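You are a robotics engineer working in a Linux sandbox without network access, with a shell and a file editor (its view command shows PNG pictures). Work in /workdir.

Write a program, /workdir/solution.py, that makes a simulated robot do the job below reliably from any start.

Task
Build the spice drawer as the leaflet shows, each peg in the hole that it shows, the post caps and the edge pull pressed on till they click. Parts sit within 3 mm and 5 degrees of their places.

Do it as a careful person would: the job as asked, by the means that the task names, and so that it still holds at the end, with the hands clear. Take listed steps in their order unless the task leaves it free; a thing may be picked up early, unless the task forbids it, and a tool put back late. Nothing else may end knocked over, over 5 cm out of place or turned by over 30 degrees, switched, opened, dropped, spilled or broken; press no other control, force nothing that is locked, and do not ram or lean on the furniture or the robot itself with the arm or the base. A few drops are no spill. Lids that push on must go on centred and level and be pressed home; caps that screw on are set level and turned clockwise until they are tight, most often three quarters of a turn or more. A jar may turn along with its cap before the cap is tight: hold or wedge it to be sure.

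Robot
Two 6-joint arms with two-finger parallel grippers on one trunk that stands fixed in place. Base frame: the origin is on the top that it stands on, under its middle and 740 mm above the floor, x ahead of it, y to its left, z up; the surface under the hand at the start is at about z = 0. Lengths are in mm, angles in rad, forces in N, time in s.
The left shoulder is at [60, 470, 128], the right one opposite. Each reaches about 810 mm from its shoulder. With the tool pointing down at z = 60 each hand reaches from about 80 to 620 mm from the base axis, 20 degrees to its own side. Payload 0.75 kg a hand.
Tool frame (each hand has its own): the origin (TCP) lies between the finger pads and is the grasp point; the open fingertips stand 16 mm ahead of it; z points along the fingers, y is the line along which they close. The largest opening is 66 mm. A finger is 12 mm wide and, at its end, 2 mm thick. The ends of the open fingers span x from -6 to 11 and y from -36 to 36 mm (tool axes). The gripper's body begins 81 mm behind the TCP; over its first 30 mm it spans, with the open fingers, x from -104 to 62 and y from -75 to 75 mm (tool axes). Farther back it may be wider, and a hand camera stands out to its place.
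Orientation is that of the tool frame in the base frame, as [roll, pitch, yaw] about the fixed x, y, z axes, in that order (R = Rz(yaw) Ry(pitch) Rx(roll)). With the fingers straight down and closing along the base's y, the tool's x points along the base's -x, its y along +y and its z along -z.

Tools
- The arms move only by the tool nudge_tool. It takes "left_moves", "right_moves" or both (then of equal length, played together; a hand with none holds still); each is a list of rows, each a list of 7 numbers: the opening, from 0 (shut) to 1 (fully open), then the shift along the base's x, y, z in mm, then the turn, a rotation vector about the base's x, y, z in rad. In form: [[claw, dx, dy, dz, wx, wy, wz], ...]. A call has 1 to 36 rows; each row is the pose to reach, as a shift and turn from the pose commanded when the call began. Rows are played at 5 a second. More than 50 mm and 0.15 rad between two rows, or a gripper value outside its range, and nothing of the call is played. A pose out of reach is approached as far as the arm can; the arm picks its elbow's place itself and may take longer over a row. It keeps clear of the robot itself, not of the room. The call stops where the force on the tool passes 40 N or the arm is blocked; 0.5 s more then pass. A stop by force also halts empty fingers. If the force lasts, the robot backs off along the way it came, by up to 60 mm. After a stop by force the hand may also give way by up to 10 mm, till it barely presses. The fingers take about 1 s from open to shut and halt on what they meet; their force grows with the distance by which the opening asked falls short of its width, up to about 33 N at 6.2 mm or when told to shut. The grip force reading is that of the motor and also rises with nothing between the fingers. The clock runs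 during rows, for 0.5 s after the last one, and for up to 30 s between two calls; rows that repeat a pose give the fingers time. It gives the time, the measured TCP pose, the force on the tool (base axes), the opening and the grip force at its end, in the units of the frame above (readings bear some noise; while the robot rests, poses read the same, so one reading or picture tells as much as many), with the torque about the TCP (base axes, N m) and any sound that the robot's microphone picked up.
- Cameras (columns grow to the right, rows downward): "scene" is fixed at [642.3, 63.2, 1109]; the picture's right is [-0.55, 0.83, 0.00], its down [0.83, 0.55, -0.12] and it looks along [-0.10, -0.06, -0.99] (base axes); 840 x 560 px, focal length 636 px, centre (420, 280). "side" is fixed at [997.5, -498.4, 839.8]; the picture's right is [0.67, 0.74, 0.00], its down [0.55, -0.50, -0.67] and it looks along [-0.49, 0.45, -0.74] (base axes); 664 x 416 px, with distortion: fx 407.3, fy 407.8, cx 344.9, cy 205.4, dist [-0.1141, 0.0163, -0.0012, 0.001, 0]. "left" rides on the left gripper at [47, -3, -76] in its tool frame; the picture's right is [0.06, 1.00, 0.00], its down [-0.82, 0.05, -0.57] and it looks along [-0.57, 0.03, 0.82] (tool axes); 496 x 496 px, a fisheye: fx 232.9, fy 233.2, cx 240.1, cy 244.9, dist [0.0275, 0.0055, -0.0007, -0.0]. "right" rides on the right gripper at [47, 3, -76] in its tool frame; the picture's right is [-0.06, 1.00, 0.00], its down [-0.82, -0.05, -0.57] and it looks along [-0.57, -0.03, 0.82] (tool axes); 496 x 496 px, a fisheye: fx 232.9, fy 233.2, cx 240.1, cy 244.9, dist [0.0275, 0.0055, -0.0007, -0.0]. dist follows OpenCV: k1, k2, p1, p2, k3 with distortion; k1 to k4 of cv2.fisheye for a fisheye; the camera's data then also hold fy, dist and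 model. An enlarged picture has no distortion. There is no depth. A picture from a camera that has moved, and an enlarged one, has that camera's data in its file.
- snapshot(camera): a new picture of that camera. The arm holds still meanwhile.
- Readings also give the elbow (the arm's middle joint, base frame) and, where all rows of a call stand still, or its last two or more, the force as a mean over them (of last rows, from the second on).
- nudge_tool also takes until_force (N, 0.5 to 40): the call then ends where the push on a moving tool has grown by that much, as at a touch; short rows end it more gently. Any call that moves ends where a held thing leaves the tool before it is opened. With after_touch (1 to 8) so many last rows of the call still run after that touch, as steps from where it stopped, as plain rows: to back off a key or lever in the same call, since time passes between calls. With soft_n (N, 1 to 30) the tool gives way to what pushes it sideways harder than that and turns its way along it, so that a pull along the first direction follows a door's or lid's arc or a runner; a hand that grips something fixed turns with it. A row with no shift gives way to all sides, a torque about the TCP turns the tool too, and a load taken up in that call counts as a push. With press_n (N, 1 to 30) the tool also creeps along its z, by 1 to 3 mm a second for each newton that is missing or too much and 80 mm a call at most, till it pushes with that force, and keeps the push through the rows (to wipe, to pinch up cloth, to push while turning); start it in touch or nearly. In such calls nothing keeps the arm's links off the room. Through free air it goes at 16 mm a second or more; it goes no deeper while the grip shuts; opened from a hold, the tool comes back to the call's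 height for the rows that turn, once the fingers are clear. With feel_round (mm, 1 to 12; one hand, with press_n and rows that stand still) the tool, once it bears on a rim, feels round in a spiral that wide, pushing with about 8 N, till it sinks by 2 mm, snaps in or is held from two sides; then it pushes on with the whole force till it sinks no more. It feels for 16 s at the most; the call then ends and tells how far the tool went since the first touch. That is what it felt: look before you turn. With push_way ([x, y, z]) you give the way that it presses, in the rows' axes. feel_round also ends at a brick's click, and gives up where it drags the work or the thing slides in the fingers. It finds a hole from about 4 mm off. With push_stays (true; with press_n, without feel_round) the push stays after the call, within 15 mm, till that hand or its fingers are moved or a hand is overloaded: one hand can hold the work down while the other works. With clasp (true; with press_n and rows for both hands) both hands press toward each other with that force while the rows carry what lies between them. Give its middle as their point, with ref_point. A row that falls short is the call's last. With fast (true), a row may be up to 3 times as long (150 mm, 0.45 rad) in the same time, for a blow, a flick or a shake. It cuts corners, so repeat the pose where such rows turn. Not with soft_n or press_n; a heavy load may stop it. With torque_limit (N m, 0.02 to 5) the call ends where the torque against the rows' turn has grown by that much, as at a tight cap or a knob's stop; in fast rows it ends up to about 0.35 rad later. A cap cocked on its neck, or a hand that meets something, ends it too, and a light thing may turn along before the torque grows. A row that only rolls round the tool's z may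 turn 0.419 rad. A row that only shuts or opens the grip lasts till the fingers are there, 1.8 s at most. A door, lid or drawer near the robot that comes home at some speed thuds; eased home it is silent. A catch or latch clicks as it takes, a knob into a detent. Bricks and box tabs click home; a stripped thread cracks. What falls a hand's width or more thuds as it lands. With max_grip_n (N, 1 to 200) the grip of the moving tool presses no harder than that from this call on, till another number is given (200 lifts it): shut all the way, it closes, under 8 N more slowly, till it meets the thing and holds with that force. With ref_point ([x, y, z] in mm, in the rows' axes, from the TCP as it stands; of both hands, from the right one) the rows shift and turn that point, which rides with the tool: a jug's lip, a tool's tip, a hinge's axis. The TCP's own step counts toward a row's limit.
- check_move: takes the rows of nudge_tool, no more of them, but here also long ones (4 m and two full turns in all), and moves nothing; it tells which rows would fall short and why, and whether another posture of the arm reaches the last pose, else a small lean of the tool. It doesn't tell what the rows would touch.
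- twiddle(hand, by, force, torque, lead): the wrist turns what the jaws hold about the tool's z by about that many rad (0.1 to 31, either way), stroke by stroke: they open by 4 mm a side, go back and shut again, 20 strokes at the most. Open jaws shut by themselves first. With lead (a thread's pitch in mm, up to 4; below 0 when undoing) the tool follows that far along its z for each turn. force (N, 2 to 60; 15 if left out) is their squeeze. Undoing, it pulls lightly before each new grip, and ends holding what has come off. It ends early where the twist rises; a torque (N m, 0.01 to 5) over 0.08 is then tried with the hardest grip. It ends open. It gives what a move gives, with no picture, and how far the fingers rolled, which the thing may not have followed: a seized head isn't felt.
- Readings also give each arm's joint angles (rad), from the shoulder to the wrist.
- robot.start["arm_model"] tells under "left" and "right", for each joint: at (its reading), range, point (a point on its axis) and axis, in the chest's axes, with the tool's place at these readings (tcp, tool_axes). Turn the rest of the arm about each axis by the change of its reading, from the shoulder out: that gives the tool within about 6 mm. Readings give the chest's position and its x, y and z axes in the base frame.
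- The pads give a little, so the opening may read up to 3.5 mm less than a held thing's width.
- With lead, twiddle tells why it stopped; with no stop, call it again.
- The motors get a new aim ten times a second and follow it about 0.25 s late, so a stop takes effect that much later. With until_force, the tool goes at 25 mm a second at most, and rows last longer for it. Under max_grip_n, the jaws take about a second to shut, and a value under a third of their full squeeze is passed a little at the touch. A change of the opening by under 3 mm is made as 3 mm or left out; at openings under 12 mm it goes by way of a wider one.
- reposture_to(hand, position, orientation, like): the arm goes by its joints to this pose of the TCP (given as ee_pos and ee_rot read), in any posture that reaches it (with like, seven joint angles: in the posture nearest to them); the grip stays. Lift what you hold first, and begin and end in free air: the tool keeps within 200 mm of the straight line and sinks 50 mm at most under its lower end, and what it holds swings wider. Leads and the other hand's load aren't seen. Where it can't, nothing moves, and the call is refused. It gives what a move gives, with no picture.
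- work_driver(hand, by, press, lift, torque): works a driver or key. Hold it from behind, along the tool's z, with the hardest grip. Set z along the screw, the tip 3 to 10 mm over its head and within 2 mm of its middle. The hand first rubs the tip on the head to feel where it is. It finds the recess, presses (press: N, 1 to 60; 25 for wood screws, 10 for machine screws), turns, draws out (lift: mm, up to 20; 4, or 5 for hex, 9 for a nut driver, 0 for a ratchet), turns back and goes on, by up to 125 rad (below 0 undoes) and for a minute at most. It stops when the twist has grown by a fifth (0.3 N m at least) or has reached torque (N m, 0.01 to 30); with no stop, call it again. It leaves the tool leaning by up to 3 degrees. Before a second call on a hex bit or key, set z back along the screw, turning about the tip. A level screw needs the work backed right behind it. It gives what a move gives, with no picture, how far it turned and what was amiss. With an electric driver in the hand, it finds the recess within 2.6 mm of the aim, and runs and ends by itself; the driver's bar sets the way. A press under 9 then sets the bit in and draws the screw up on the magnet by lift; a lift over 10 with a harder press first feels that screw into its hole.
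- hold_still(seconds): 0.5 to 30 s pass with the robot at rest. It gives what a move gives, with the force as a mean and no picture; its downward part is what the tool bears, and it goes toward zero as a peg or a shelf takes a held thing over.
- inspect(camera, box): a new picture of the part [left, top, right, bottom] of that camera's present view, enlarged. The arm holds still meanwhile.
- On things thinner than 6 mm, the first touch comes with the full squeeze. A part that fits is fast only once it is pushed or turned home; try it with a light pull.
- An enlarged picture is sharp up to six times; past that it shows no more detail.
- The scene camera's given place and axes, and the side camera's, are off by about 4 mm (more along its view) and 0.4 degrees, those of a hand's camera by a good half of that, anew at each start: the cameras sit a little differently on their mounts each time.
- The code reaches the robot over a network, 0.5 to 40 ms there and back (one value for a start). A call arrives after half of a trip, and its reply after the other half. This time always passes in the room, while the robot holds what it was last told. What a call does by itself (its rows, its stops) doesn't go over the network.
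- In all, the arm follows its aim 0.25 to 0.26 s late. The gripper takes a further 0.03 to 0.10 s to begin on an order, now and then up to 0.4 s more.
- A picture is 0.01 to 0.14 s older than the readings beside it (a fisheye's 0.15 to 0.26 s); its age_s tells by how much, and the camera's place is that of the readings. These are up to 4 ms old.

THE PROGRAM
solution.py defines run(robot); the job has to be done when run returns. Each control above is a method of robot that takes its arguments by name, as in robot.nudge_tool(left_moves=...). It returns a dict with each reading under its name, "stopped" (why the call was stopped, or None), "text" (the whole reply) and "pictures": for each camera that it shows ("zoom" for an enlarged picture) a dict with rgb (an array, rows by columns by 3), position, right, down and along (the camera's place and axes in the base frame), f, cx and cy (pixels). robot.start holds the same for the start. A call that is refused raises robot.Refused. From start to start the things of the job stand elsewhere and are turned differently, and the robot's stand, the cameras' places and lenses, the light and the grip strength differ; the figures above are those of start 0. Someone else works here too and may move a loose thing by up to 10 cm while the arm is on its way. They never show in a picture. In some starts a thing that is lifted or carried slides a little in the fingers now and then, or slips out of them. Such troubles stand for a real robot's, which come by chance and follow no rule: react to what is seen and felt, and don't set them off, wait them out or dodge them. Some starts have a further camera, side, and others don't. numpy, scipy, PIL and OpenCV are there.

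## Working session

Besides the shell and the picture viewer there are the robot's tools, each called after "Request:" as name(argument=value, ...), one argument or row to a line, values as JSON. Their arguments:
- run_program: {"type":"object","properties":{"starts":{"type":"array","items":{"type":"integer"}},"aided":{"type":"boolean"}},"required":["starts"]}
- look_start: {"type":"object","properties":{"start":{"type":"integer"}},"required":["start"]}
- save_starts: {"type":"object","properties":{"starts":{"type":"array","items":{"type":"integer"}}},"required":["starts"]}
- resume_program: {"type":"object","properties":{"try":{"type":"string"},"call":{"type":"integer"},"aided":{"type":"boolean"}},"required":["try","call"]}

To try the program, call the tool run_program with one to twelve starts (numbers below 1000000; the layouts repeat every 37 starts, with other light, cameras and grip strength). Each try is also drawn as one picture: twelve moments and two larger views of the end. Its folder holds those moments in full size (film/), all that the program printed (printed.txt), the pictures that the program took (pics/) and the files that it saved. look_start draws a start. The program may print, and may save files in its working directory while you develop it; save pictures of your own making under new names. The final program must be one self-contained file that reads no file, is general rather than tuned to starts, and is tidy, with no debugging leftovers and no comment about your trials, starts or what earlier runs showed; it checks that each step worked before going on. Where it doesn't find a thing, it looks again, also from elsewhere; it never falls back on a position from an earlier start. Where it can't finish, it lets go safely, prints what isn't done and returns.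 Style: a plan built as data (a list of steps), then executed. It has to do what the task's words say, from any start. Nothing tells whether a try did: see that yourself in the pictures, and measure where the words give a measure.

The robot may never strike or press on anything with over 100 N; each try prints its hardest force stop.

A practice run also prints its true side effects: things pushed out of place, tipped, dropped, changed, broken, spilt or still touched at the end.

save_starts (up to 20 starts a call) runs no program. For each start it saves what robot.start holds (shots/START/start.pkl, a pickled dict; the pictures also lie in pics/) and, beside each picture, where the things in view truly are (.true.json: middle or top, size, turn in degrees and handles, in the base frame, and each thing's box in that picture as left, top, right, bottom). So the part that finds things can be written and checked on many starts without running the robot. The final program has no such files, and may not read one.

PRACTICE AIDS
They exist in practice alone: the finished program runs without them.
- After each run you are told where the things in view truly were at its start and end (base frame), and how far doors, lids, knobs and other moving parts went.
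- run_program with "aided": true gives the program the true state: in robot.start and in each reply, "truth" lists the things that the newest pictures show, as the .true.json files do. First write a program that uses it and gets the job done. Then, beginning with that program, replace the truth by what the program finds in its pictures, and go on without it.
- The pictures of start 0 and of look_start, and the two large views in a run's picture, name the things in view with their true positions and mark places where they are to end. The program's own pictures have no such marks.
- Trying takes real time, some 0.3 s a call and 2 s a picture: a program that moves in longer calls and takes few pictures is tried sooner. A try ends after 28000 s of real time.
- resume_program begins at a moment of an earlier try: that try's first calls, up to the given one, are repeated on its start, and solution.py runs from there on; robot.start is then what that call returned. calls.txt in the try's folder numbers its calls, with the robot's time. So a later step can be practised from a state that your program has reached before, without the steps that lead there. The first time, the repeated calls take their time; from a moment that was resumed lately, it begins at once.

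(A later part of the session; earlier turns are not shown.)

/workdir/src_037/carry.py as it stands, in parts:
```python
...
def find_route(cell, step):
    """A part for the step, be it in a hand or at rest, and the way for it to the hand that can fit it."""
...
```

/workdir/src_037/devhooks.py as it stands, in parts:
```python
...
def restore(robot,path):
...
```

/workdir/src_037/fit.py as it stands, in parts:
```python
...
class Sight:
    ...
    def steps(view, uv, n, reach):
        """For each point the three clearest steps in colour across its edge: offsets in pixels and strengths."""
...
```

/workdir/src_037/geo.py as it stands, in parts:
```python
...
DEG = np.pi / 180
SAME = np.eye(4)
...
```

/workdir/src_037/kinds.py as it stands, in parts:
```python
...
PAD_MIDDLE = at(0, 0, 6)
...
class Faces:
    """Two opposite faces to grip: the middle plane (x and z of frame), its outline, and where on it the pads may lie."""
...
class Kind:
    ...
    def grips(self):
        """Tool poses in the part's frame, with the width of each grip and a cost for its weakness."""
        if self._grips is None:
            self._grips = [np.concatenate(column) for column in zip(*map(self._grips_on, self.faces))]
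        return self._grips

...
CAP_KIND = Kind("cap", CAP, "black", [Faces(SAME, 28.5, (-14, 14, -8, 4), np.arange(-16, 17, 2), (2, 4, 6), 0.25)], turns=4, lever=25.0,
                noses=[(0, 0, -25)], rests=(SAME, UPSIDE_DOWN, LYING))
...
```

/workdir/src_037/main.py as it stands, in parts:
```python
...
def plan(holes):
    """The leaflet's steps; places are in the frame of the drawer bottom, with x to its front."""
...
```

```bash
cd /workdir && cat src/fit.py src/find.py
```

```text
# ---------------------------------------------------------------- fitting shapes to pictures

class Body:
    """A shape or a camera at a pose, which is in the frame of its carrier if it rides with a camera.
    sigma, if given, frees the pose in a fit: its spread along and about the axes of pivot."""

    def __init__(self, shape, T, sigma=None, used=True, pivot=SAME, carrier=None):
        self.shape, self.T, self.used, self.pivot, self.carrier = shape, squared_up(T), used, squared_up(pivot), carrier
        self.sigma = None if sigma is None else np.r_[sigma[:3], np.array(sigma[3:]) * DEG]
        self.score, self.count, self.spread = 0.0, 0, None

    @property
    def placed(self):
        return self.T if self.carrier is None else self.carrier.T @ self.T

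    def moved(self, d):
        return squared_up(self.T @ self.pivot @ small_pose(d) @ inv(self.pivot))

    def offset(self, start):
        return as_vector(inv(start @ self.pivot) @ self.T @ self.pivot)


class Sight:
    """Pictures, each with the body that stands for its camera, and the bodies in them."""

    def __init__(self, views, bodies):
        self.views, self.bodies, self.cameras = views, bodies, list(dict.fromkeys(views.values()))

    @property
    def free(self):
        return [b for b in self.cameras + self.bodies if b.sigma is not None]

    def in_camera(self, body, view):
        return inv(self.views[view].T) @ body.placed

    def outline(self, body, view, spacing=4.0):
        """The body's edge points that this view should show, and their directions, in the body's frame."""
        C = self.in_camera(body, view)
        edges = body.shape.edges(inv(C)[:3, 3])
        X, D = apply(C, edges.points), edges.directions
        uv = view.project(X)
        along = norm(view.project(X + 0.5 * D @ C[:3, :3].T) - uv) * 2
        keep = view.inside(uv, 4) & (X[:, 2] > 10) & (along * norm(X) > 0.15 * view.f)
        keep &= (np.arange(len(X)) * 0.618034) % 1 < along * edges.spacing / spacing
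        P, D, X = (edges.points + edges.inset)[keep], D[keep], X[keep]
        seen = np.ones(len(P), bool)
        for other in self.bodies:
            if seen.any():
                B = inv(self.in_camera(other, view))
                seen[seen] = ~other.shape.hides(B[:3, 3], apply(B, X[seen]))
        return P[seen], D[seen]

    def normals(self, body, view, P, D):
        C = self.in_camera(body, view)
        X = apply(C, P)
        uv = view.project(X)
        t = view.project(X + 0.2 * D @ C[:3, :3].T) - uv
        t /= np.maximum(norm(t)[:, None], 1e-9)
        return X, uv, np.c_[-t[:, 1], t[:, 0]]

    @staticmethod
    def steps(view, uv, n, reach):
        """For each point the three clearest steps in colour across its edge: offsets in pixels and strengths."""
        s = np.arange(-reach - 2, reach + 2.1, 0.5 if reach < 5 else 1.0)
        t = np.c_[n[:, 1], -n[:, 0]]
        spots = uv[:, None, None] + s[None, :, None, None] * n[:, None, None] + np.array([-2, 0, 2])[None, None, :, None] * t[:, None, None]
        profile = sample(view.smooth(0.9), spots).mean(2)
        k = int(round(1 / (s[1] - s[0])))
        g = np.linalg.norm(profile[:, 2 * k:] - profile[:, :-2 * k], axis=2)
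        a, b, c = g[:, :-2], g[:, 1:-1], g[:, 2:]
        peak = np.where((b > a) & (b >= c), b, 0)
        place = s[k + 1:-k - 1] + (s[1] - s[0]) * 0.5 * (a - c) / np.minimum(a - 2 * b + c, -1e-9) * (peak > 0)
        best = np.argsort(-peak, 1)[:, :3]
        return np.take_along_axis(place, best, 1), np.take_along_axis(peak, best, 1)

    def matches(self, reach):
        """For each used body in each view: its edge points, their pixels and normals, and the steps near them."""
        for body, view in itertools.product([b for b in self.bodies if b.used], self.views):
            P, D = self.outline(body, view)
            if len(P):
                _, uv, n = self.normals(body, view, P, D)
                yield (body, view, P, uv, n) + self.steps(view, uv, n, reach)

    def refine(self, reaches=(10, 6, 3, 2), starts=None):
        """Moves the free poses till the edges lie on the steps in the pictures; gives the share that does."""
        free = self.free
        starts = starts or [b.T.copy() for b in free]
        slot = {b: slice(6 * i, 6 * i + 6) for i, b in enumerate(free)}
        prior = np.concatenate([1 / b.sigma ** 2 for b in free])
        for reach in reaches:
            matches = list(self.matches(reach))
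            for width in (0.6 * reach, 0.45 * reach, 0.35 * reach):
                H = np.diag(prior)
                g = -prior * np.concatenate([b.offset(s) for b, s in zip(free, starts)])
                for body, view, P, uv, n, place, strength in matches:
                    X = apply(self.in_camera(body, view), P)
                    now = view.project(X)
                    miss = place - ((now - uv) * n).sum(1)[:, None]
                    like = ramp(strength, FAINT, CLEAR) * (1 + np.minimum(strength, 0.3)) / (1 + (miss / width) ** 2) ** 2
                    pick = like.argmax(1)[:, None]
                    w, r = np.take_along_axis(like, pick, 1)[:, 0], np.take_along_axis(miss, pick, 1)[:, 0]
                    G = np.stack([((view.project(X + 0.05 * e) - now) * n).sum(1) / 0.05 for e in np.eye(3)], 1)
                    w /= (PIXEL_NOISE ** 2 + (SHAPE_NOISE * norm(G)) ** 2) * (3 + len(P) / INDEPENDENT_EDGES)
                    J = np.zeros((len(P), len(prior)))
                    for mover, sign in ((body, 1), (body.carrier, 1), (self.views[view], -1)):
                        if mover in slot:
                            F = self.in_camera(mover, view) @ mover.pivot
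                            A = sign * G @ F[:3, :3]
                            J[:, slot[mover]] += np.c_[A, np.cross(apply(inv(F), X), A)]
                    H += (J.T * w) @ J
                    g += (J.T * w) @ r
                step = np.linalg.solve(H, g)
                for b in free:
                    b.T = b.moved(step[slot[b]])
        for b in free:
            b.spread = np.linalg.inv(H)[slot[b], slot[b]]
        return self.rate()

    def rate(self):
        """Gives each body the share of its edge points that lie on a step, and returns that share over all.
        Cameras that show a fair number of points count alike."""
        tally = np.zeros((len(self.bodies), len(self.cameras), 2))
        for body, view, P, _, _, place, strength in self.matches(3):
            hits = (ramp(strength, FAINT, CLEAR) * np.exp(-(place / 1.5) ** 2)).max(1)
            tally[self.bodies.index(body), self.cameras.index(self.views[view])] += hits.sum(), len(P)

        def share(hits, counts):
            return (hits / np.maximum(counts, 100)).sum() / max(np.minimum(counts / 100, 1).sum(), 1e-9)

        for body, (hits, counts) in zip(self.bodies, tally.transpose(0, 2, 1)):
            body.score, body.count = share(hits, counts), counts.sum()
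        return share(*tally.sum(0).T)

    def search(self, mover, offsets, view, bodies, slack=2, keep=3):
        """The few poses of mover, out of many offsets from its pose, at which the bodies' edges lie best on the picture's."""
        X, bins = [], []
        for body in bodies:
            P, D = self.outline(body, view, 6.0)
            x, _, n = self.normals(body, view, P, D)
            X.append(x)
            bins.append(np.round(np.arctan2(n[:, 1], n[:, 0]) / (np.pi / 8)).astype(int) % 8)
        X, bins = np.vstack(X), np.concatenate(bins)
        if len(X) < 8:
            return []
        some = np.linspace(0, len(X) - 1, min(len(X), 260)).astype(int)
        X, bins, maps = X[some], bins[some], edge_maps(view, slack)
        R, t = Rotation.from_rotvec(offsets[:, 3:]).as_matrix(), offsets[:, :3]
        if mover is self.views[view]:
            R, t = R.transpose(0, 2, 1), -np.einsum("nji,nj->ni", R, t)
        F = self.in_camera(mover, view) @ mover.pivot
        Y = apply(inv(F), X)
        score = np.zeros(len(offsets))
        for i in range(0, len(offsets), 1500):
            Z = Y @ R[i:i + 1500].transpose(0, 2, 1) + t[i:i + 1500, None]
            uv = np.round(view.project(apply(F, Z))).astype(int)
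            value = maps[bins, np.clip(uv[..., 1], 0, view.height - 1), np.clip(uv[..., 0], 0, view.width - 1)]
            score[i:i + 1500] = np.where(view.inside(uv), value, 0.15).mean(1)
        scale = np.maximum(np.abs(offsets).max(0), 1e-9)
        score *= 1 - 0.08 * ((offsets / scale) ** 2).max(1)
        found, centre = [], view.project(X[::10])
        for i in np.argsort(-score)[:300]:
            flow = view.project(apply(F, Y[::10] @ R[i].T + t[i])) - centre
            if all(np.abs(flow - other).max() > 3 * slack + 2 for _, other in found):
                found.append((mover.moved(offsets[i]), flow))
                if len(found) == keep:
                    break
        return [T for T, _ in found]

    def best_of(self, mover, poses, reaches=(8, 4, 2)):
        """Refines from each of the poses for mover and keeps the likeliest outcome; gives its share of edges on steps."""
        free = self.free
        starts, best = [b.T.copy() for b in free], None
        for T in poses or [mover.T]:
            for b, s in zip(free, starts):
                b.T = s.copy()
            mover.T = T.copy()
            merit = self.refine(reaches, starts) - 0.02 * sum(np.log1p((b.offset(s) / b.sigma) ** 2).sum() for b, s in zip(free, starts))
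            if best is None or merit > best[0]:
                best = merit, [(b.T, b.spread) for b in free]
        for b, (T, spread) in zip(free, best[1]):
            b.T, b.spread = T, spread
        return self.rate()

    def only(self, mover, bodies, poses):
        """As best_of, but freeing the mover alone and going by these bodies alone; its own pose is tried too."""
        everything = self.cameras + self.bodies
        before = [(b.sigma, b.used) for b in everything]
        for b in everything:
            b.sigma, b.used = b.sigma if b is mover else None, b in bodies
        share = self.best_of(mover, poses + [mover.T], (6, 3, 2))
        for b, state in zip(everything, before):
            b.sigma, b.used = state
        return share


FAINT, CLEAR, PIXEL_NOISE, SHAPE_NOISE, INDEPENDENT_EDGES = 0.02, 0.07, 0.5, 0.12, 10


def edge_maps(view, slack):
    """For eight directions, how clear an edge facing that way is within slack pixels of each pixel."""
    key = ("edges", slack)
    if key not in view.cache:
        image = view.smooth(1.1)
        gx, gy = cv2.Sobel(image, cv2.CV_32F, 1, 0, ksize=1), cv2.Sobel(image, cv2.CV_32F, 0, 1, ksize=1)
        xx, xy, yy = (gx * gx).sum(2), (gx * gy).sum(2), (gy * gy).sum(2)
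        disc = cv2.getStructuringElement(cv2.MORPH_ELLIPSE, (2 * slack + 1, 2 * slack + 1))
        maps = []
        for a in np.arange(8) * np.pi / 8:
            c, s = np.float32(np.cos(a)), np.float32(np.sin(a))
            across = np.sqrt(np.maximum(c * c * xx + 2 * c * s * xy + s * s * yy, 0))
            along = np.sqrt(np.maximum(s * s * xx - 2 * c * s * xy + c * c * yy, 0))
            clear = np.clip((across - 2 * along - FAINT) / (1.5 * CLEAR), 0, 1)
            maps.append(cv2.GaussianBlur(cv2.dilate(clear, disc), (0, 0), 0.4 * slack + 0.3))
        view.cache[key] = np.array(maps)
    return view.cache[key]


def offset_grid(*axes):
    """All offsets on a grid; each axis is 0 or (reach, step), in mm for the first three and degrees for the rest."""
    ticks = [np.zeros(1) if a == 0 else np.arange(-np.ceil(a[0] / a[1]), np.ceil(a[0] / a[1]) + 0.5) * a[1] for a in axes]
    return np.stack(np.meshgrid(*ticks), -1).reshape(-1, 6) * [1, 1, 1, DEG, DEG, DEG]


# ---------------------------------------------------------------- finding things in a whole picture

def likeness(tint, colour):
    """How much each pixel, with its tint taken against that of the drawer bottom, looks like a colour."""
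    red, blue, light = tint[..., 0], tint[..., 1], tint[..., 2]
    shade = np.minimum(light, 0)
    if colour == "green":
        return ramp(-red, 0.3, 0.5)
    if colour == "oak":
        return ramp(red + 0.09 * shade, 0.02, 0.07) * ramp(light, -1.3, -0.9)
    if colour in ("yellow", "brass"):
        return ramp(0.13 * shade - blue, *((0.08, 0.16) if colour == "yellow" else (0.25, 0.4)))
    plain = ramp(blue - red, 0.15, 0.3) * ramp(red, -0.4, -0.3)
    return plain if colour == "black" else plain * ramp(light, -1.3, -0.9)


def wood_tint(view, camera, board):
    P = [(x, y, 0) for x in range(-90, 91, 10) for y in range(-110, 111, 10)]
    uv = view.project(apply(inv(camera) @ board, P))
    return np.median(sample(view.tint, uv[view.inside(uv)]), 0)


def paint(canvas, view, camera, shape, T, origin=(0, 0), value=1):
    for hull in shape.hulls:
        X = apply(inv(camera) @ T, hull)
        if X[:, 2].min() > 1:
            uv = np.clip(view.project(X) - origin, -2e4, 2e4)
            cv2.fillConvexPoly(canvas, np.round(cv2.convexHull(uv.astype(np.float32)) * 16).astype(np.int32), value, shift=4)
    return canvas


def without_long_patches(view, camera, like, most):
    """Leaves out the patches that reach farther than most across the table, such as tape on the floor."""
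    _, patches, boxes, _ = cv2.connectedComponentsWithStats((like > 0.3).astype(np.uint8))
    long = [norm(view.on_level(camera, b[:2], 0) - view.on_level(camera, b[:2] + b[2:4], 0)) > most for b in boxes]
    return like * ~np.array(long)[patches]


def spot(view, camera, like, shape, stances, keep=6, step=110.0, level=lambda place: 0.0):
    """The poses, best first, at which the shape's silhouette covers what looks like it and its surroundings don't."""
    margin = max(view.width, view.height)
    like = np.pad(like.astype(np.float32) - 0.3, margin)
    found, back = [], inv(camera)
    for seed in [np.array([x, y, 0.0]) for x in np.arange(150, 760, step) for y in np.arange(-605, 610, step)]:
        X = apply(back, seed + apply(stances[0], shape.middle) * UP)
        if X[2] < 40 or not view.inside(view.project(X), -20):
            continue
        scale = view.f / np.linalg.norm(X)
        reach, rim = int(0.65 * step * scale) + 2, int(4 * scale) + 2
        for stance in stances:
            T = shifted(stance, seed - apply(stance, shape.middle) * [1, 1, 0])
            uv = view.project(apply(back @ T, shape.corners))
            low, high = np.floor(uv.min(0)).astype(int) - rim - 1, np.ceil(uv.max(0)).astype(int) + rim + 2
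            a, b = low - reach + margin, high + reach + margin
            if a.min() < 0 or b[0] > like.shape[1] or b[1] > like.shape[0]:
                continue
            window = like[a[1]:b[1], a[0]:b[0]]
            inner = paint(np.zeros((high - low)[::-1], np.uint8), view, camera, shape, T, low)
            if (window > 0.2).sum() < 0.25 * inner.sum():
                continue
            outer = cv2.dilate(inner, np.ones((2 * rim + 1,) * 2, np.uint8)) - inner
            match = cv2.matchTemplate(window, (inner / max(inner.sum(), 1) - outer / max(outer.sum(), 1)).astype(np.float32), cv2.TM_CCORR)
            _, score, _, peak = cv2.minMaxLoc(match)
            middle = apply(T, shape.middle)
            pixel = view.project(apply(back, middle)) + peak - reach
            floor = level(view.on_level(camera, pixel, middle[2]))
            found.append((score, shifted(T, view.on_level(camera, pixel, middle[2] + floor) - middle)))
    chosen = []
    for score, T in sorted(found, key=lambda f: -f[0]):
        if all(np.abs(apply(T, shape.corners) - apply(other, shape.corners)).max() > 25 for _, other in chosen):
            chosen.append((score, T))
            if len(chosen) == keep:
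                break
    return chosen


def turned(rests, degrees):
    return [rot_z(a * DEG) @ rest for rest in rests for a in degrees]


def spot_board(view, camera):
    """The rough pose of the drawer bottom, from its pattern of holes."""
    xs, ys = np.arange(50, 900, 2.0), np.arange(-600, 600, 2.0)
    plan, seen = plan_view(view, camera, SAME, xs, ys, BOARD_TOP)
    grey = np.log(plan.sum(2, dtype=np.float32) + 60)
    darker = cv2.morphologyEx(grey, cv2.MORPH_BLACKHAT, cv2.getStructuringElement(cv2.MORPH_ELLIPSE, (11, 11)))
    spots = np.clip(cv2.GaussianBlur(darker, (0, 0), 1.0), 0, 0.35) * seen
    between = [(x + 22, y) for x, y in HOLES] + [(x, y - 17) for x, y in HOLES]
    marks = [(x, y, 1.0) for x, y in HOLES] + [(x, y, 1.5) for x, y in SOCKETS] + [(x, y, -0.6) for x, y in between]
    best, m = (-1.0, None), 90
    for yaw in np.arange(-60, 61, 1.5) * DEG:
        score = np.zeros((len(xs) - 2 * m, len(ys) - 2 * m), np.float32)
        for x, y, weight in marks:
            i, j = np.round(rot_z(yaw)[:2, :2] @ [x, y] / 2).astype(int) + m
            score += weight * spots[i:i + score.shape[0], j:j + score.shape[1]]
        i, j = np.unravel_index(score.argmax(), score.shape)
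        if score[i, j] > best[0]:
            best = score[i, j], at(xs[i + m], ys[j + m], BOARD_TOP, yaw / DEG)
    return best[1]


def read_drawing(view, camera, leaflet):
    """The holes in which the leaflet's view from above shows pegs, or None if it can't be made out."""
    step, scale = 0.3, 0.264
    sheet = leaflet @ rot_y(np.pi / 2)
    downs, acrosses = np.arange(-120, 20, step), np.arange(40, 220, step)
    flat = np.log(plan_view(view, camera, sheet, downs, acrosses)[0].astype(np.float32) + 4)
    light = cv2.blur(flat.mean(2), (13, 13))
    offsets = np.round(np.array(SOCKETS) * scale / step).astype(int)
    m = np.abs(offsets).max() + 10
    darkest = np.max([light[m + i:i - m, m + j:j - m] for i, j in offsets], 0)
    middle = np.array(np.unravel_index(darkest.argmin(), darkest.shape)) + m
    caps = []
    for i, j in middle + offsets:
        near = cv2.blur(flat.mean(2), (19, 19))[i - 9:i + 10, j - 9:j + 10]
        caps.append(np.array(np.unravel_index(near.argmin(), near.shape)) + [i - 9, j - 9])
    warp = cv2.getPerspectiveTransform(np.float32(SOCKETS), np.float32(caps))
    cells = cv2.perspectiveTransform(np.float32([HOLES]), warp)[0]
    green = sample(cv2.GaussianBlur(flat[..., 1] - flat[..., 0], (0, 0), 2.5), cells[:, ::-1])
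    order = np.argsort(-green)
    if green[order[3]] - green[order[4]] < 0.15:
        return None
    return [HOLES[i] for i in sorted(order[:4])]
```

```bash
cd /workdir && cat pk.py f.sh t.sh sub.py rp.py; ./py pk.py 038; ls runs | tail -16; grep -h "heard" runs/038*/log.txt | cut -c1-260 | head -20
```

```text
import re,glob,sys
for f in sorted(glob.glob('runs/%s*/log.txt'%sys.argv[1])):
    s=open(f).read(); out=[]
    for m in re.finditer(r'^STEP (\d+) .*?(?=^STEP|\Z)',s,re.S|re.M):
        t=m.group(0); out.append('%d'%t.count('   felt')+('*' if 'TROUBLE' in t else ''))
    print(f[5:16],' '.join(out))
#!/bin/bash
sed -n "/^STEP $2 /,/^== checkpoint/p" /workdir/runs/$1/log.txt | grep -v "above\|fit scene\|follow\|   miss" | sed -E 's/ +/ /g; s/\[ /[/g; s/\. / /g; s/\.\]/]/g; s/ \]/]/g' | cut -c1-${3:-170}
#!/bin/bash
# t.sh RUN CALL [before] [width]: the log lines that lead up to the trouble at that call
grep -v "above\|fit scene\|follow\|   miss" /workdir/runs/$1/log.txt | grep -B ${3:-14} -A ${5:-0} "TROUBLE.*call $2\$" | sed -E 's/ cam[lr] \[[^]]*\]//g; s/ +/ /g; s/\[ /[/g; s/\. / /g; s/\.\]/]/g; s/ \]/]/g' | cut -c1-${4:-170}
def sub(f,a,b,n=1):
    f='/workdir/src/'+f+'.py'; s=open(f).read(); assert a in s,(f,a); open(f,'w').write(s.replace(a,b) if n==0 else s.replace(a,b,n))
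def cut(f,a,b,new):
    f='/workdir/src/'+f+'.py'; s=open(f).read(); i=s.index(a); j=s.index(b,i) if b else len(s); open(f,'w').write(s[:i]+new+s[j:])
"""offline replay of from_hand dumps"""
import os,sys,glob,hashlib,pickle,json
os.environ['DEVLOG']='/tmp/devlog.txt'; os.environ['DEVPIC']='/tmp/seen'
for _f in 'geo cam shapes fit find kinds plan arm cell survey carry work main devhooks'.split():
    exec(compile(open(f'/workdir/src/{_f}.py').read(),f'/workdir/src/{_f}.py','exec'))
np.set_printoptions(precision=1, suppress=True, linewidth=200)
def pic_index(run):
    f=run+'/index.pkl'
    if not os.path.exists(f):
        pickle.dump({hashlib.md5(np.ascontiguousarray(cv2.imread(p)[...,::-1]).tobytes()).hexdigest():p for p in glob.glob(run+'/pics/*.png')},open(f,'wb'))
    return pickle.load(open(f,'rb'))
def case(run,n):
    run=glob.glob('/workdir/runs/%s*'%run)[0] if not os.path.isdir(run) else run
    cell,d=restore(None,'%s/seen/%03d.pkl'%(run,n)); ix=pic_index(run); views=[]
    for v in d['views']:
        w=View.__new__(View); w.camera=d.get('hand'); w.__dict__.update(v); w.rgb=np.ascontiguousarray(cv2.imread(ix[v['rgb']])[...,::-1]); views.append(w)
    T=cell.things
    cell.last_views=views
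    return cell,list(zip(views[::2],views[1::2])),{T[i]:s for i,s in d['free'].items()},[T[i] for i in d['used']],globals().get(d.get('offsets'))
def cases(run): return sorted(int(os.path.basename(p)[:3]) for p in glob.glob('/workdir/runs/%s*/seen/*.pkl'%run))
def residuals(sight,body,view,reach=4):
    """edge points (body frame), outward-signed misses in mm, ok mask"""
    P,D=sight.outline(body,view,3); X,uv,n=sight.normals(body,view,P,D); pl,st=sight.steps(view,uv,n,reach)
    G=np.stack([((view.project(X+0.05*e)-uv)*n).sum(1)/0.05 for e in np.eye(3)],1)@sight.in_camera(body,view)[:3,:3]
    return P,D,G,pl,st
038_start53 1 1 1 1 1 1 2 1 0 2 3 22* 2 12* 8 6 0* 0 0 0*
038_start54 1 1 1 2 1 1 5* 1 0 2 8 14 3 7* 29* 4 0 0 0* 0 0*
038_start55 1 1 1 1 2 1 1 1 0 4 8* 7 13 14* 7 12*
038_start56 
038_start57 3 1 1 2 1 3 1 1 0* 2 5 8 3 8 6 4 0 0* 0 0 0*
038_start58 4* 2 1 0*
038_start59 2 1 1 1 1 1 1 1 0 5 2 0*
038_start60 2 2 1 1 1 1 2 1 0 2 2 7* 6* 43* 9 4 0* 0 0 0 0*
038_start61 2 1 1 2 1 1 1 1 0 2 3 24* 3 0*
038_start62 1 1 1 2 1 44* 1 1 0 4* 3 22* 2 5 5 6 0* 0 0* 0*
038_start63 1 1 1 1 1 1 1 1 0 2 2 12 0*
038_start64 1 1 2 2 3 1 1 1 0 2 2 14* 2 27*
036_start51
036_start52
037_start52
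038_start53
038_start54
038_start55
038_start56
038_start57
038_start58
038_start59
038_start60
038_start61
038_start62
038_start63
038_start64
039_start59
   ! 2050 nudge_tool ["right joints allow a turn about the tool's z of: [0.873, -5.061]", 'heard: snap', 'stopped in row 4 (right hand): the held thing left the tool; the commanded pose is now the measured one']
   ! 1067 nudge_tool ["right joints allow a turn about the tool's z of: [1.396, -4.712]", 'heard: thud', 'stopped in row 8 (right hand): the held thing left the tool; the commanded pose is now the measured one']
```

```bash
cd /workdir && for r in 57 63; do echo == $r; ./f.sh 038_start$r 11 150 | grep -v "^ #" | cut -c1-150 | head -60; done
```

```text
== 57
STEP 11 the oak front panel at (108, 0) on the drawer bottom
 route 1.5 [209.8 -445.3 0.4] [('r', array([-52.2, 0 , 58.7]), 'h0 p0.79 r1')]
 ribs oak front panel [6.2 -12.1]
 closed r 15.4 off [-0.3 0.6 -1.3 -0.1 -0.3 -0.2] F 32.9
 watch 3.8 [-175 96.6 88.4] y [0.9 -0.4 -0]
 look [-0.3 -1.9 124.5] tilt [-1 -0.4 -0.2] F [4.3 1.5 -1.5] call 923
 lined [1.9 -2.1 85.1] tilt [-0.3 -2.2 -0.2] F [6.2 1.8 -1.8] call 925
 look [2 -3.3 85.3] tilt [-1 -2.1 -0.2] F [6.2 1.8 -1.8] call 929
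 lined [2.9 1.2 83.3] tilt [0 -2.2 -0] F [6.4 1.5 -1.7] call 931
 lined [1.4 -0.1 83.1] tilt [-0.3 -2.4 -0.3] F [3.2 0.4 -2] call 933
 felt [3.2 2.5 76] tilt [0.5 -2.7 0.6] F [-0.2 -0.1 1.2] call 934
 look [1 2.2 79.5] tilt [-0.3 -0.3 0.3] F [-0.2 -0.1 1.2] call 938
 felt [2.9 1.6 76.3] tilt [0.6 -2.6 0.4] F [4.2 1.2 -1.6] call 939
 look [0.5 1.6 79.6] tilt [0.3 -0 0.6] F [4.2 1.2 -1.6] call 943
 felt [1.4 2.5 76.8] tilt [0.5 -2.3 0.6] F [-4.6 -1.5 -0.9] call 944
 look [-0.5 -0.3 78.9] tilt [0.8 -0.4 1.3] F [-4.6 -1.5 -0.9] call 948
 felt [1 -0.4 76.2] tilt [0.5 -2.2 0.2] F [5.4 1 -1.2] call 949
 look [-1.2 -0 79] tilt [0.8 -0.2 0.2] F [5.4 1 -1.2] call 953
 felt [1.1 2.1 76.6] tilt [0.8 -2.3 0.4] F [-4.5 -2 0.6] call 954
 look [-0.8 2.3 79.4] tilt [0.8 -0.2 0.7] F [-4.5 -2 0.6] call 958
 felt [-1 -1.3 73.3] tilt [0.4 -1.9 0.1] F [6.5 0.7 -2.4] call 959
 look [-1.1 -0.5 74.8] tilt [-0.2 -0.9 -0.2] F [6.5 0.7 -2.4] call 963
 lined [-2.9 0.1 85.8] tilt [0.4 -2.7 0.2] F [-3.8 -1.2 -1.7] call 966
 look [-2.9 0.3 85.7] tilt [0.2 -2.7 0.3] F [-3.8 -1.2 -1.7] call 970
 lined [-3.5 -0.1 80.5] tilt [-0.1 -2.4 0.1] F [-3 -1.4 -1.8] call 972
 felt [-2.7 -1.5 79.5] tilt [0.1 -1.6 -0.2] F [-0.9 -1.5 -1] call 973
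 felt [-3.5 -2.3 75.8] tilt [-0.1 -1.2 -0.4] F [-1.2 -0.5 -1.3] call 974
 look [-3.9 -2.7 74.8] tilt [-0.2 -0.9 -0.6] F [-1.2 -0.5 -1.3] call 978
 lower [-0.4 -1.5 54.4] tilt [-0.4 -0.1 -0.2] F [1.1 -1.4 0.4] call 980
 lower [-0.7 -1.4 34.5] tilt [-0.6 -0.2 -0.2] F [0.5 -0.8 0.6] call 981
 lower [-0.9 -1.4 13.2] tilt [-0.4 -0 -0.1] F [1.4 -1 -0.2] call 982
 lower [-1 -1.4 2.6] tilt [-0.5 -0.1 -0.1] F [1.7 -1.5 1.3] call 983
 look [-1 -1.6 2.4] tilt [-0.6 -0.2 -0.1] F [-2.7 -2.1 4.7] call 988
 seat oak front panel 0.83/802 [-0.3 -0.4 -0.1 -0.2 0.1 0]
== checkpoint 12 call 997 robot time 1508.8 real 2277 cpu 298
== 63
STEP 11 the oak front panel at (108, 0) on the drawer bottom
 route 4.2 [377.1 -325.7 9] [('r', array([-64.2, 0 , 64.7]), 'h0 p0.79 r1')]
 ribs oak front panel [13.5 -4.5]
 closed r 15.4 off [0.5 0.3 -0.6 -0.3 0.1 -0.2] F 33.0
 watch 3.6 [-250.5 65.9 112.7] y [0.9 -0.3 -0]
 look [0.9 -5.3 125.5] tilt [-1.9 -0.4 -0.5] F [-4.4 -3 -3.2] call 747
 lined [1.9 -2.2 84] tilt [-0.5 -2.3 -0.5] F [6.2 3.1 -1.5] call 749
 look [2.5 -3.5 84.1] tilt [-0.8 -2.4 -0.4] F [6.2 3.1 -1.5] call 753
 lined [2.6 0.7 82.9] tilt [0.4 -2.4 0.4] F [6 3.9 -2.6] call 755
 lined [1.4 -0.6 82.6] tilt [-0.5 -2.1 -0.3] F [7.2 2.7 -1.9] call 757
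 felt [0.8 3.1 81.9] tilt [0.3 -2.5 0.4] F [-2.1 -0.6 -1.7] call 758
 felt [2.1 1.6 77.4] tilt [0.6 -2.3 0.4] F [4.1 1.1 -2.1] call 759
 look [-0.6 1.6 79.9] tilt [0.6 0.1 0.5] F [4.1 1.1 -2.1] call 763
 felt [1.2 2.1 79.2] tilt [0.3 -2.1 0.1] F [-3.8 -2 -1] call 764
 felt [1.5 1.9 77.7] tilt [0.4 -2.4 0.5] F [3.1 1.1 -1.3] call 765
 felt [2 2.3 77.7] tilt [0.5 -2.4 0.4] F [-5.3 -2.4 -1.1] call 766
 felt [2 -0 77.1] tilt [0.6 -2.3 -0] F [6.9 1.9 -1.6] call 767
 look [-0.4 0.5 80.2] tilt [0.3 0.2 0.1] F [6.9 1.9 -1.6] call 771
 felt [3.6 2.7 78.3] tilt [0.6 -2.3 0.4] F [-5.3 -2.4 -1.2] call 772
 felt [-1.4 -0.7 75.8] tilt [0.7 -1.9 -0.1] F [6.9 3.1 -1.7] call 773
 look [-3.9 -1.6 76.8] tilt [1.2 0.3 0] F [6.9 3.1 -1.7] call 777
 lined [-3.4 -2.1 87.1] tilt [0.2 -2.9 -0.3] F [-4.2 -2 -1.6] call 780
 look [-3.3 -2 86] tilt [-0.5 -2.5 -0.1] F [-4.2 -2 -1.6] call 784
 lined [-4.3 -1.6 83.4] tilt [-0.2 -2.4 -0] F [-4.2 -2.9 -2.5] call 786
 lined [-3 -0.9 82.6] tilt [-0.1 -2.4 0] F [-3.1 -1.3 -1.1] call 788
 felt [-3.4 -1 78.7] tilt [-0.1 -1.7 -0.1] F [-1 -1.5 -1.4] call 789
 felt [-3.5 -0.4 77.9] tilt [-0 -1.6 0] F [-2.8 -1.4 -0.5] call 790
 felt [-3.6 -0.1 77.8] tilt [-0.1 -1.6 0.1] F [5.1 0.7 -0.7] call 791
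 felt [-4.5 -1.6 75.9] tilt [-0.1 -1.3 -0.2] F [-1.8 -0.5 -3] call 792
 look [-4.6 -1.2 77.1] tilt [-0.2 -1.9 0.1] F [-1.8 -0.5 -3] call 796
 lower [-1.3 -1.9 53.8] tilt [-0.4 0.1 -0.1] F [1.9 0 0.8] call 798
 lower [-1 -2.2 34.4] tilt [-0.6 0.1 -0.2] F [2.6 -0.2 1] call 799
 lower [-0.6 -2.3 14.2] tilt [-0.8 -0.1 -0] F [3.2 0.1 0.6] call 800
 lower [-0.8 -2 3.4] tilt [-0.9 -0.2 -0.1] F [4.6 0.2 2] call 801
 look [-0.3 -2 2.7] tilt [-1.2 0.8 0.2] F [1.7 -0.6 0.5] call 806
 seat oak front panel 0.84/605 [-0.3 -0.1 -0.4 0.1 -0 -0.1]
== checkpoint 12 call 815 robot time 1272.5 real 1893 cpu 251
```

```bash
cd /workdir && cat see.py crop.py; ./f.sh 038_start57 11 230 | grep  "^ #" | cut -c1-230
```

```text
import sys,cv2
from dev import sheet
run=sys.argv[1]; ns=[int(a) for a in sys.argv[2:]]
import glob
d=glob.glob('/workdir/runs/%s'%run)[0]
ims=[cv2.imread('%s/seen/%03d.jpg'%(d,n)) for n in ns]
sheet(ims,cols=1 if len(ims)<3 else 2,labels=ns)
im=cv2.imread('/workdir/v/a.jpg')
if im.shape[1]>1700: cv2.imwrite('/workdir/v/a.jpg',cv2.resize(im,None,fx=1700/im.shape[1],fy=1700/im.shape[1],interpolation=cv2.INTER_AREA))
"""crop.py RUN 'x y z' half n1 n2 ... : crops round a point of the drawer frame, from all views of the dumps"""
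import sys
from rp import *
from dev import sheet
run=sys.argv[1]; P=np.array([float(a) for a in sys.argv[2].split()]); half=float(sys.argv[3]); ims=[]; lab=[]
for n in sys.argv[4:]:
    cell,pairs,free,used,off=case(run,int(n))
    for pair in pairs:
        best=None
        for v in pair:
            X=apply(inv(cell.eye(v.camera)),apply(cell.board.T,P)); uv=v.project(X)
            if X[2]>10 and v.inside(uv,8): best=v,uv,half*v.f/norm(X)
        if best:
            v,uv,r=best; k=170/r
            M=np.array([[k,0,170-k*uv[0]],[0,k,170-k*uv[1]]])
            ims.append(cv2.warpAffine((255*(v.rgb[...,::-1]/255.)**.7).astype(np.uint8),M,(340,340),flags=cv2.INTER_CUBIC)); lab.append(n+v.camera[0])
sheet(ims,cols=5,labels=lab)
 #200 hand r drawer 0.48/3 oak 0.84/460 [0.5 -0.6 0 -0.5 0.1 0] err[-2.8 -0.5 0.4] camr [-0.2 2.6 -0.6 0.4 0.2 -0]
 #201 hand r oak 0.79/497 [0 -0.1 0 -0.5 -0.1 -0.2] err[-3.1 -0.6 0.4] camr [-0.6 -0.8 -0.2 -0.2 0.1 0.1]
 #202 hand r l drawer 0.78/176 oak 0.81/741 [0.1 -0.1 -0.1 0.7 -0 -0.2] err[-2 -0.6 -0.6] camr [1.2 0.5 0.4 -0 -0.2 -0.1] caml [-0.4 -1.3 0.6 -0.2 0.4 0.1]
 #203 hand r l drawer 0.78/147 oak 0.80/785 [0.4 0.2 0 0.6 0.1 -0] err[-0.9 -0.1 -0.6] camr [0.4 -1 0.1 -0.2 -0 -0] caml [0.1 0 0.2 0.1 -0 -0]
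 #204 hand r l drawer 0.83/198 oak 0.78/877 [0.1 0.3 0.4 0.6 -2.3 -0] err[0.4 -0.8 0] camr [-0.7 -0.4 -0.1 -0.1 0.2 0.3] caml [-0.2 -0.1 0.1 -0 0 -0]
 #205 hand r l drawer 0.81/174 oak 0.77/811 [-0 -0.1 0.2 0.4 -2.5 -0] err[-1.3 -0.3 -0.4] camr [-0.3 -0 0 -0 -0.1 -0.1] caml [0.2 0.1 -0.1 -0 -0.1 -0]
 #206 hand r l drawer 0.83/165 oak 0.77/808 [0.9 0 0.1 -0 -1.7 0.2] err[-0.1 -0.8 -0.2] camr [2.8 -1.1 0.2 -0.2 -0.4 -0.3] caml [0 0 0.2 0 0.1 -0]
 #207 hand r l drawer 0.80/132 oak 0.75/802 [0.2 -0 0.4 -0.3 -2.1 -0.1] err[-0.4 -1 -0.6] camr [-0.2 0.3 0.1 0.1 0 0] caml [-0.3 0.2 0 0 0 0]
 #208 hand r l drawer 0.84/141 oak 0.78/861 [-0.2 -0.1 0 -0.1 -1.9 0.3] err[-0.5 -1.4 -0.2] camr [-0.7 -0.2 -0.3 -0.2 0.1 0.1] caml [0.3 -0.1 -0.8 -0.1 -0.1 -0]
 #209 hand r l drawer 0.79/132 oak 0.75/851 [-0.9 0.2 0.2 0.5 -1 -0.1] err[-0.9 -0.5 -0.4] camr [-1.4 0.2 -0 0.1 0.2 0.2] caml [0.1 -0.3 1.6 0.2 0.2 0]
 #210 hand r l drawer 0.79/157 oak 0.76/967 [-0.6 -0.1 -0.4 -0 0 0.1] err[-1.3 0.1 0.2] camr [-0.4 0.3 -0.6 -0 0.2 -0.1] caml [-0.1 -0.1 0.4 0.1 0 0.1]
 #211 hand r l drawer 0.78/159 oak 0.73/938 [-0.5 0 -1.8 0 -0 -0] err[-1.4 -0.3 -1.1] camr [-0.6 -0.6 -1.8 -0.3 0.2 0.1] caml [-0.3 -0.4 0.1 -0 -0 0.1]
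 #212 hand r l drawer 0.77/133 oak 0.84/715 [-0.9 -0.1 0.7 0.1 -0.1 0.2] err[-1.2 -1.3 -0.2] camr [0.1 1.6 0.2 0.3 0.1 0.2] caml [-0.2 0.5 -2.3 -0.3 -0.1 -0.1]
 #213 hand r l drawer 0.79/236 oak 0.83/802 [-0.3 -0.4 -0.1 -0.2 0.1 0] err[-2.9 0.1 -0.2] camr [1 -0.8 2.5 0.2 -0.3 -0.4] caml [0.4 0.3 0.2 0.1 -0 -0.1]
```

```bash
cd /workdir && ./py see.py 038_start57 204 212
```

```text
(no output)
```

View /workdir/v/a.jpg

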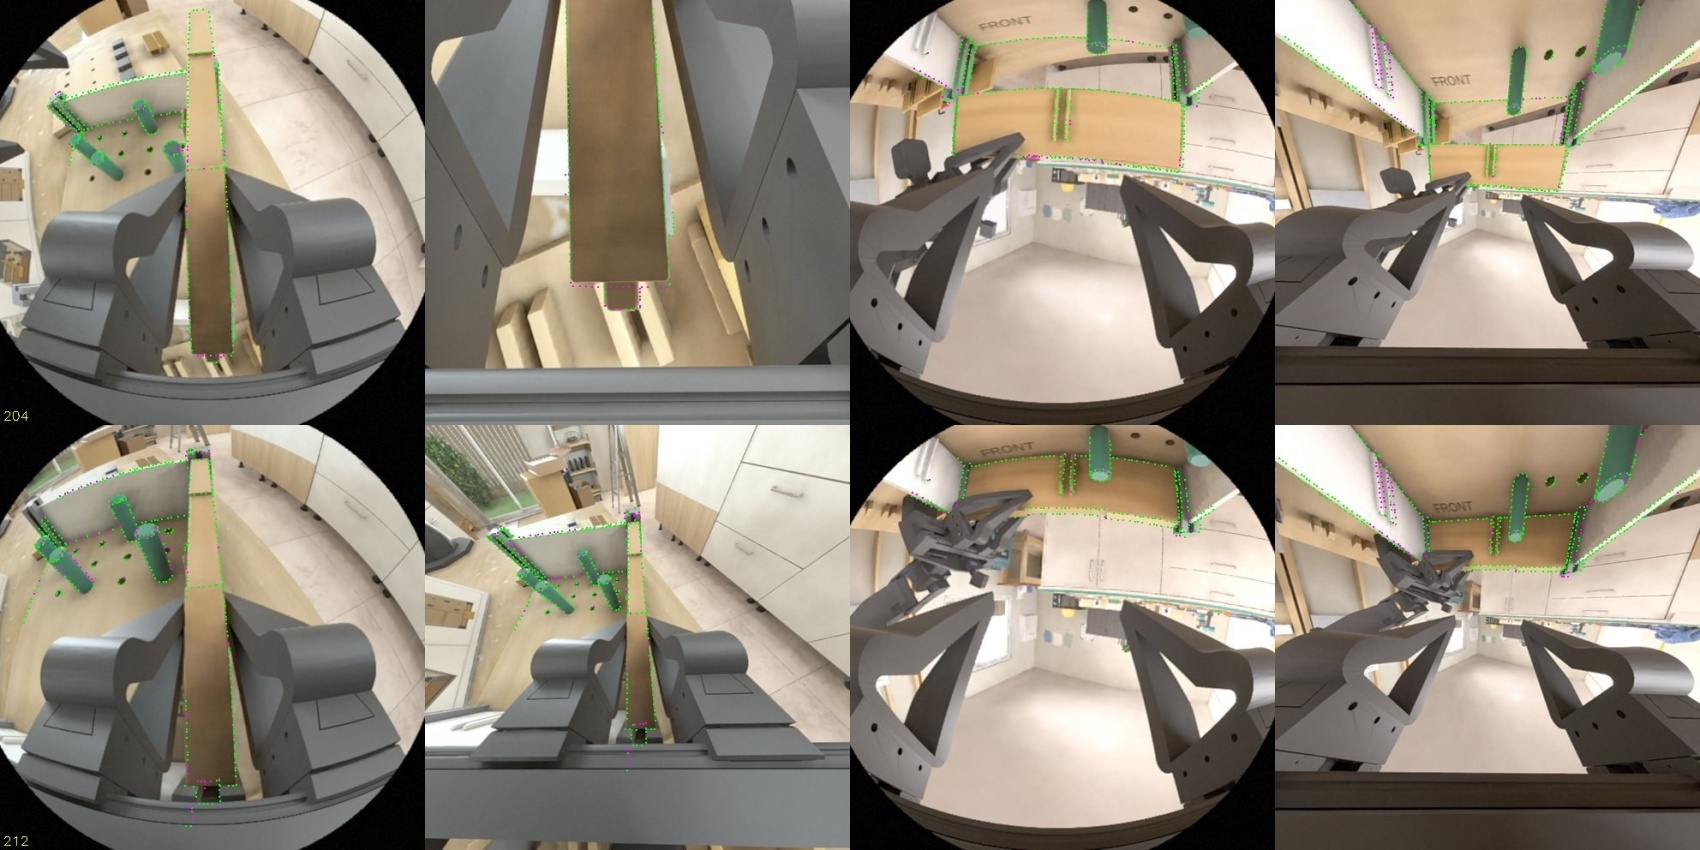

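```bash
cd /workdir && cat > caps.py <<'E'
import sys,time
from rp import *
import rp
xs=eval(sys.argv[1]); zs=eval(sys.argv[2]); cover=float(sys.argv[3])
CAP_KIND.faces=[Faces(SAME,28.5,(-14,14,-8,4),xs,zs,cover)]; CAP_KIND._grips=None
print(len(CAP_KIND.grips[0]))
for f in sorted(glob.glob('runs/038*/cp_16.pkl'))[:5]:
    cell,extra=restore(None,f); steps=plan(extra['holes'])
    for k in (16,17,18,19):
        t=time.time(); part,route=find_route(cell,steps[k])
        print(f[5:16],k,'%.1f'%route.cost,'%.0fs'%(time.time()-t),[(g.arm.hand[0],(g.G@PAD_MIDDLE)[:3,3].round().tolist(),'h%.0f p%.2f r%d'%(np.arctan2(g.G[1,2],g.G[0,2])/DEG,np.arccos(-g.G[2,2]),g.G[2,0]>0)) for g in route.grips],flush=True)
E
./py caps.py "(-4,-2,0,2,4)" "(-2,1,4)" 0.35; ./f.sh 038_start57 8 200 | grep "tips\|!\|TROUBLE\|stance" | head -24
```

```text
1440
038_start53 16 inf 2s []
038_start53 17 inf 1s []
038_start53 18 inf 2s []
038_start53 19 4.3 1s [('l', [4.0, -0.0, 4.0], 'h-0 p0.13 r0')]
038_start54 16 inf 2s []
038_start54 17 inf 1s []
038_start54 18 inf 2s []
038_start54 19 4.2 1s [('l', [-0.0, -4.0, 4.0], 'h90 p0.00 r1')]
038_start57 16 inf 2s []
038_start57 17 inf 1s []
038_start57 18 inf 2s []
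038_start57 19 5.1 1s [('l', [2.0, -0.0, 4.0], 'h-0 p0.13 r0')]
038_start60 16 inf 2s []
038_start60 17 inf 1s []
038_start60 18 inf 2s []
038_start60 19 4.2 1s [('l', [-0.0, -4.0, 4.0], 'h-90 p0.00 r0')]
038_start62 16 inf 2s []
038_start62 17 inf 2s []
038_start62 18 inf 2s []
038_start62 19 4.2 1s [('l', [4.0, -0.0, 4.0], 'h-0 p0.00 r0')]
 stance [-26.1 -28.2 -0 0 -0 -12] 30.4 room 10.0 as is 58.0
 tips [array([3.3, 147.1, -10.3]), array([-55.8, -145.6, -10.1])] [array([-1.4, 4.8, 1]), array([-6.7, -6.6, 0.6])] [array([0., 0., 0]), array([0., 0., 0])]
 tips [array([3.7, 147.1, -10.2]), array([-55.8, -145.6, -10.1])] [array([-1.8, 11.4, 0.1]), array([-8.8, -14.4, 4.9])] [array([0., 0., 0]), array([0., 0., 0])]
 tips [array([4.1, 147.1, -10.5]), array([-55.7, -145.7, -10.1])] [array([-0.1, 14.7, 2.1]), array([-3.4, -13.8, 5.6])] [array([0., 0., 0]), array([0., 0., 0])]
 tips [array([4.8, 150.1, -10]), array([-51.5, -144 , -9.4])] [array([-2.3, 18.9, 1.8]), array([4.4, -9.4, -1.3])] [array([0., 0., 0]), array([0., 0., 0])]
 tips [array([5.8, 152.2, -9.8]), array([-56.1, -142.2, -8.9])] [array([-1.8, 18.3, 2.5]), array([4.1, -6.8, 0.7])] [array([0 , -0.3, 0]), array([-1.7, -0.9, 0])]
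 tips [array([5.9, 152.6, -9]), array([-57.7, -142.9, -8.6])] [array([-0.6, 19.3, 1.9]), array([3.6, -5.2, 2.2])] [array([-0.2, -0.6, 0]), array([-2.6, -2.2, 0])]
 ! 594 nudge_tool ["left joints allow a turn about the tool's z of: [5.411, -0.524]", "right joints allow a turn about the tool's z of: [3.84, -2.094]", 'stops so far: 1', 'stopped in row 4 (left hand
TROUBLE the arms met something as they slid the drawer call 594
 stance [-20.2 14.9 -0 0 -0 -0.4] 19.4 room 4.7 as is 37.2
 tips [array([11.8, 142.9, -10.9]), array([7 , -146.2, -12.3])] [array([-1.8, 3.7, 0.8]), array([-9.6, -8.8, 3.3])] [array([0., 0., 0]), array([0., 0., 0])]
 tips [array([11.9, 143 , -11.1]), array([7 , -146.3, -12.3])] [array([-2.3, 9.3, 0.3]), array([-8 , -12.5, 6.6])] [array([0., 0., 0]), array([0., 0., 0])]
 tips [array([12.2, 143.1, -11.4]), array([7 , -146.4, -12.3])] [array([-0.1, 18 , 2.7]), array([-8.6, -14.5, 6.4])] [array([0., 0., 0]), array([0., 0., 0])]
 tips [array([11.8, 140.2, -11.3]), array([11.4, -149.4, -12.2])] [array([12.1, 7.2, -0.1]), array([-2.2, -14.9, 5.8])] [array([0., 0., 0]), array([0., 0., 0])]
 tips [array([9.5, 136.1, -10.5]), array([17.6, -153.9, -12.1])] [array([10.4, 5.7, -0.2]), array([1.6, -14.6, -0.6])] [array([-0.4, 0.6, 0]), array([-0.6, 0.5, 0])]
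 tips [array([8.6, 135.1, -11.2]), array([15.3, -154.8, -11.5])] [array([10.6, 4.8, -1.3]), array([2.6, -18.2, 2.4])] [array([-0.4, 1.4, 0]), array([-2 , 1.6, 0])]
 tips [array([9.9, 139.9, -12.1]), array([9.2, -149.9, -10.6])] [array([9.5, 6.8, -1]), array([0.4, -18.3, 3.1])] [array([-0.1, 2.1, 0]), array([-2.5, 3.2, 0])]
 tips [array([9.4, 142.5, -12.3]), array([6.1, -147.4, -10.3])] [array([8 , 7.2, 0.2]), array([-1.9, -19.4, 0.2])] [array([0.3, 2.1, 0]), array([-2.3, 3.9, 0])]
 stance [-0.4 -22.1 -0 -0 -0 -6.8] 29.6 room 10.0 as is 36.7
 tips [array([11.6, 143 , -10.4]), array([-67.5, -143.4, -11.8])] [array([-6.5, 6.8, 1.2]), array([-2.9, -5.1, 0.4])] [array([0., 0., 0]), array([0., 0., 0])]
 tips [array([12 , 143.3, -10.2]), array([-67.2, -143.2, -12])] [array([-1.1, 9.7, 6]), array([-8.3, -13.2, 2.9])] [array([0., 0., 0]), array([0., 0., 0])]
 tips [array([12 , 143.6, -10.3]), array([-67 , -143.2, -12.8])] [array([4.9, 13.9, 4]), array([-9.3, -17.8, 4.8])] [array([0., 0., 0]), array([0., 0., 0])]
 tips [array([10.9, 146.6, -10.2]), array([-65.3, -140.8, -13.8])] [array([-1.4, 18.4, 3.5]), array([0.4, -8.3, -1])] [array([0., 0., 0]), array([0., 0., 0])]
 tips [array([13 , 146 , -9.8]), array([-69.6, -139.8, -12.6])] [array([0 , 17.3, 1.4]), array([0.5, -5.4, -2.6])] [array([0.9, -1.1, 0]), array([-1 , -0.9, 0])]
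```

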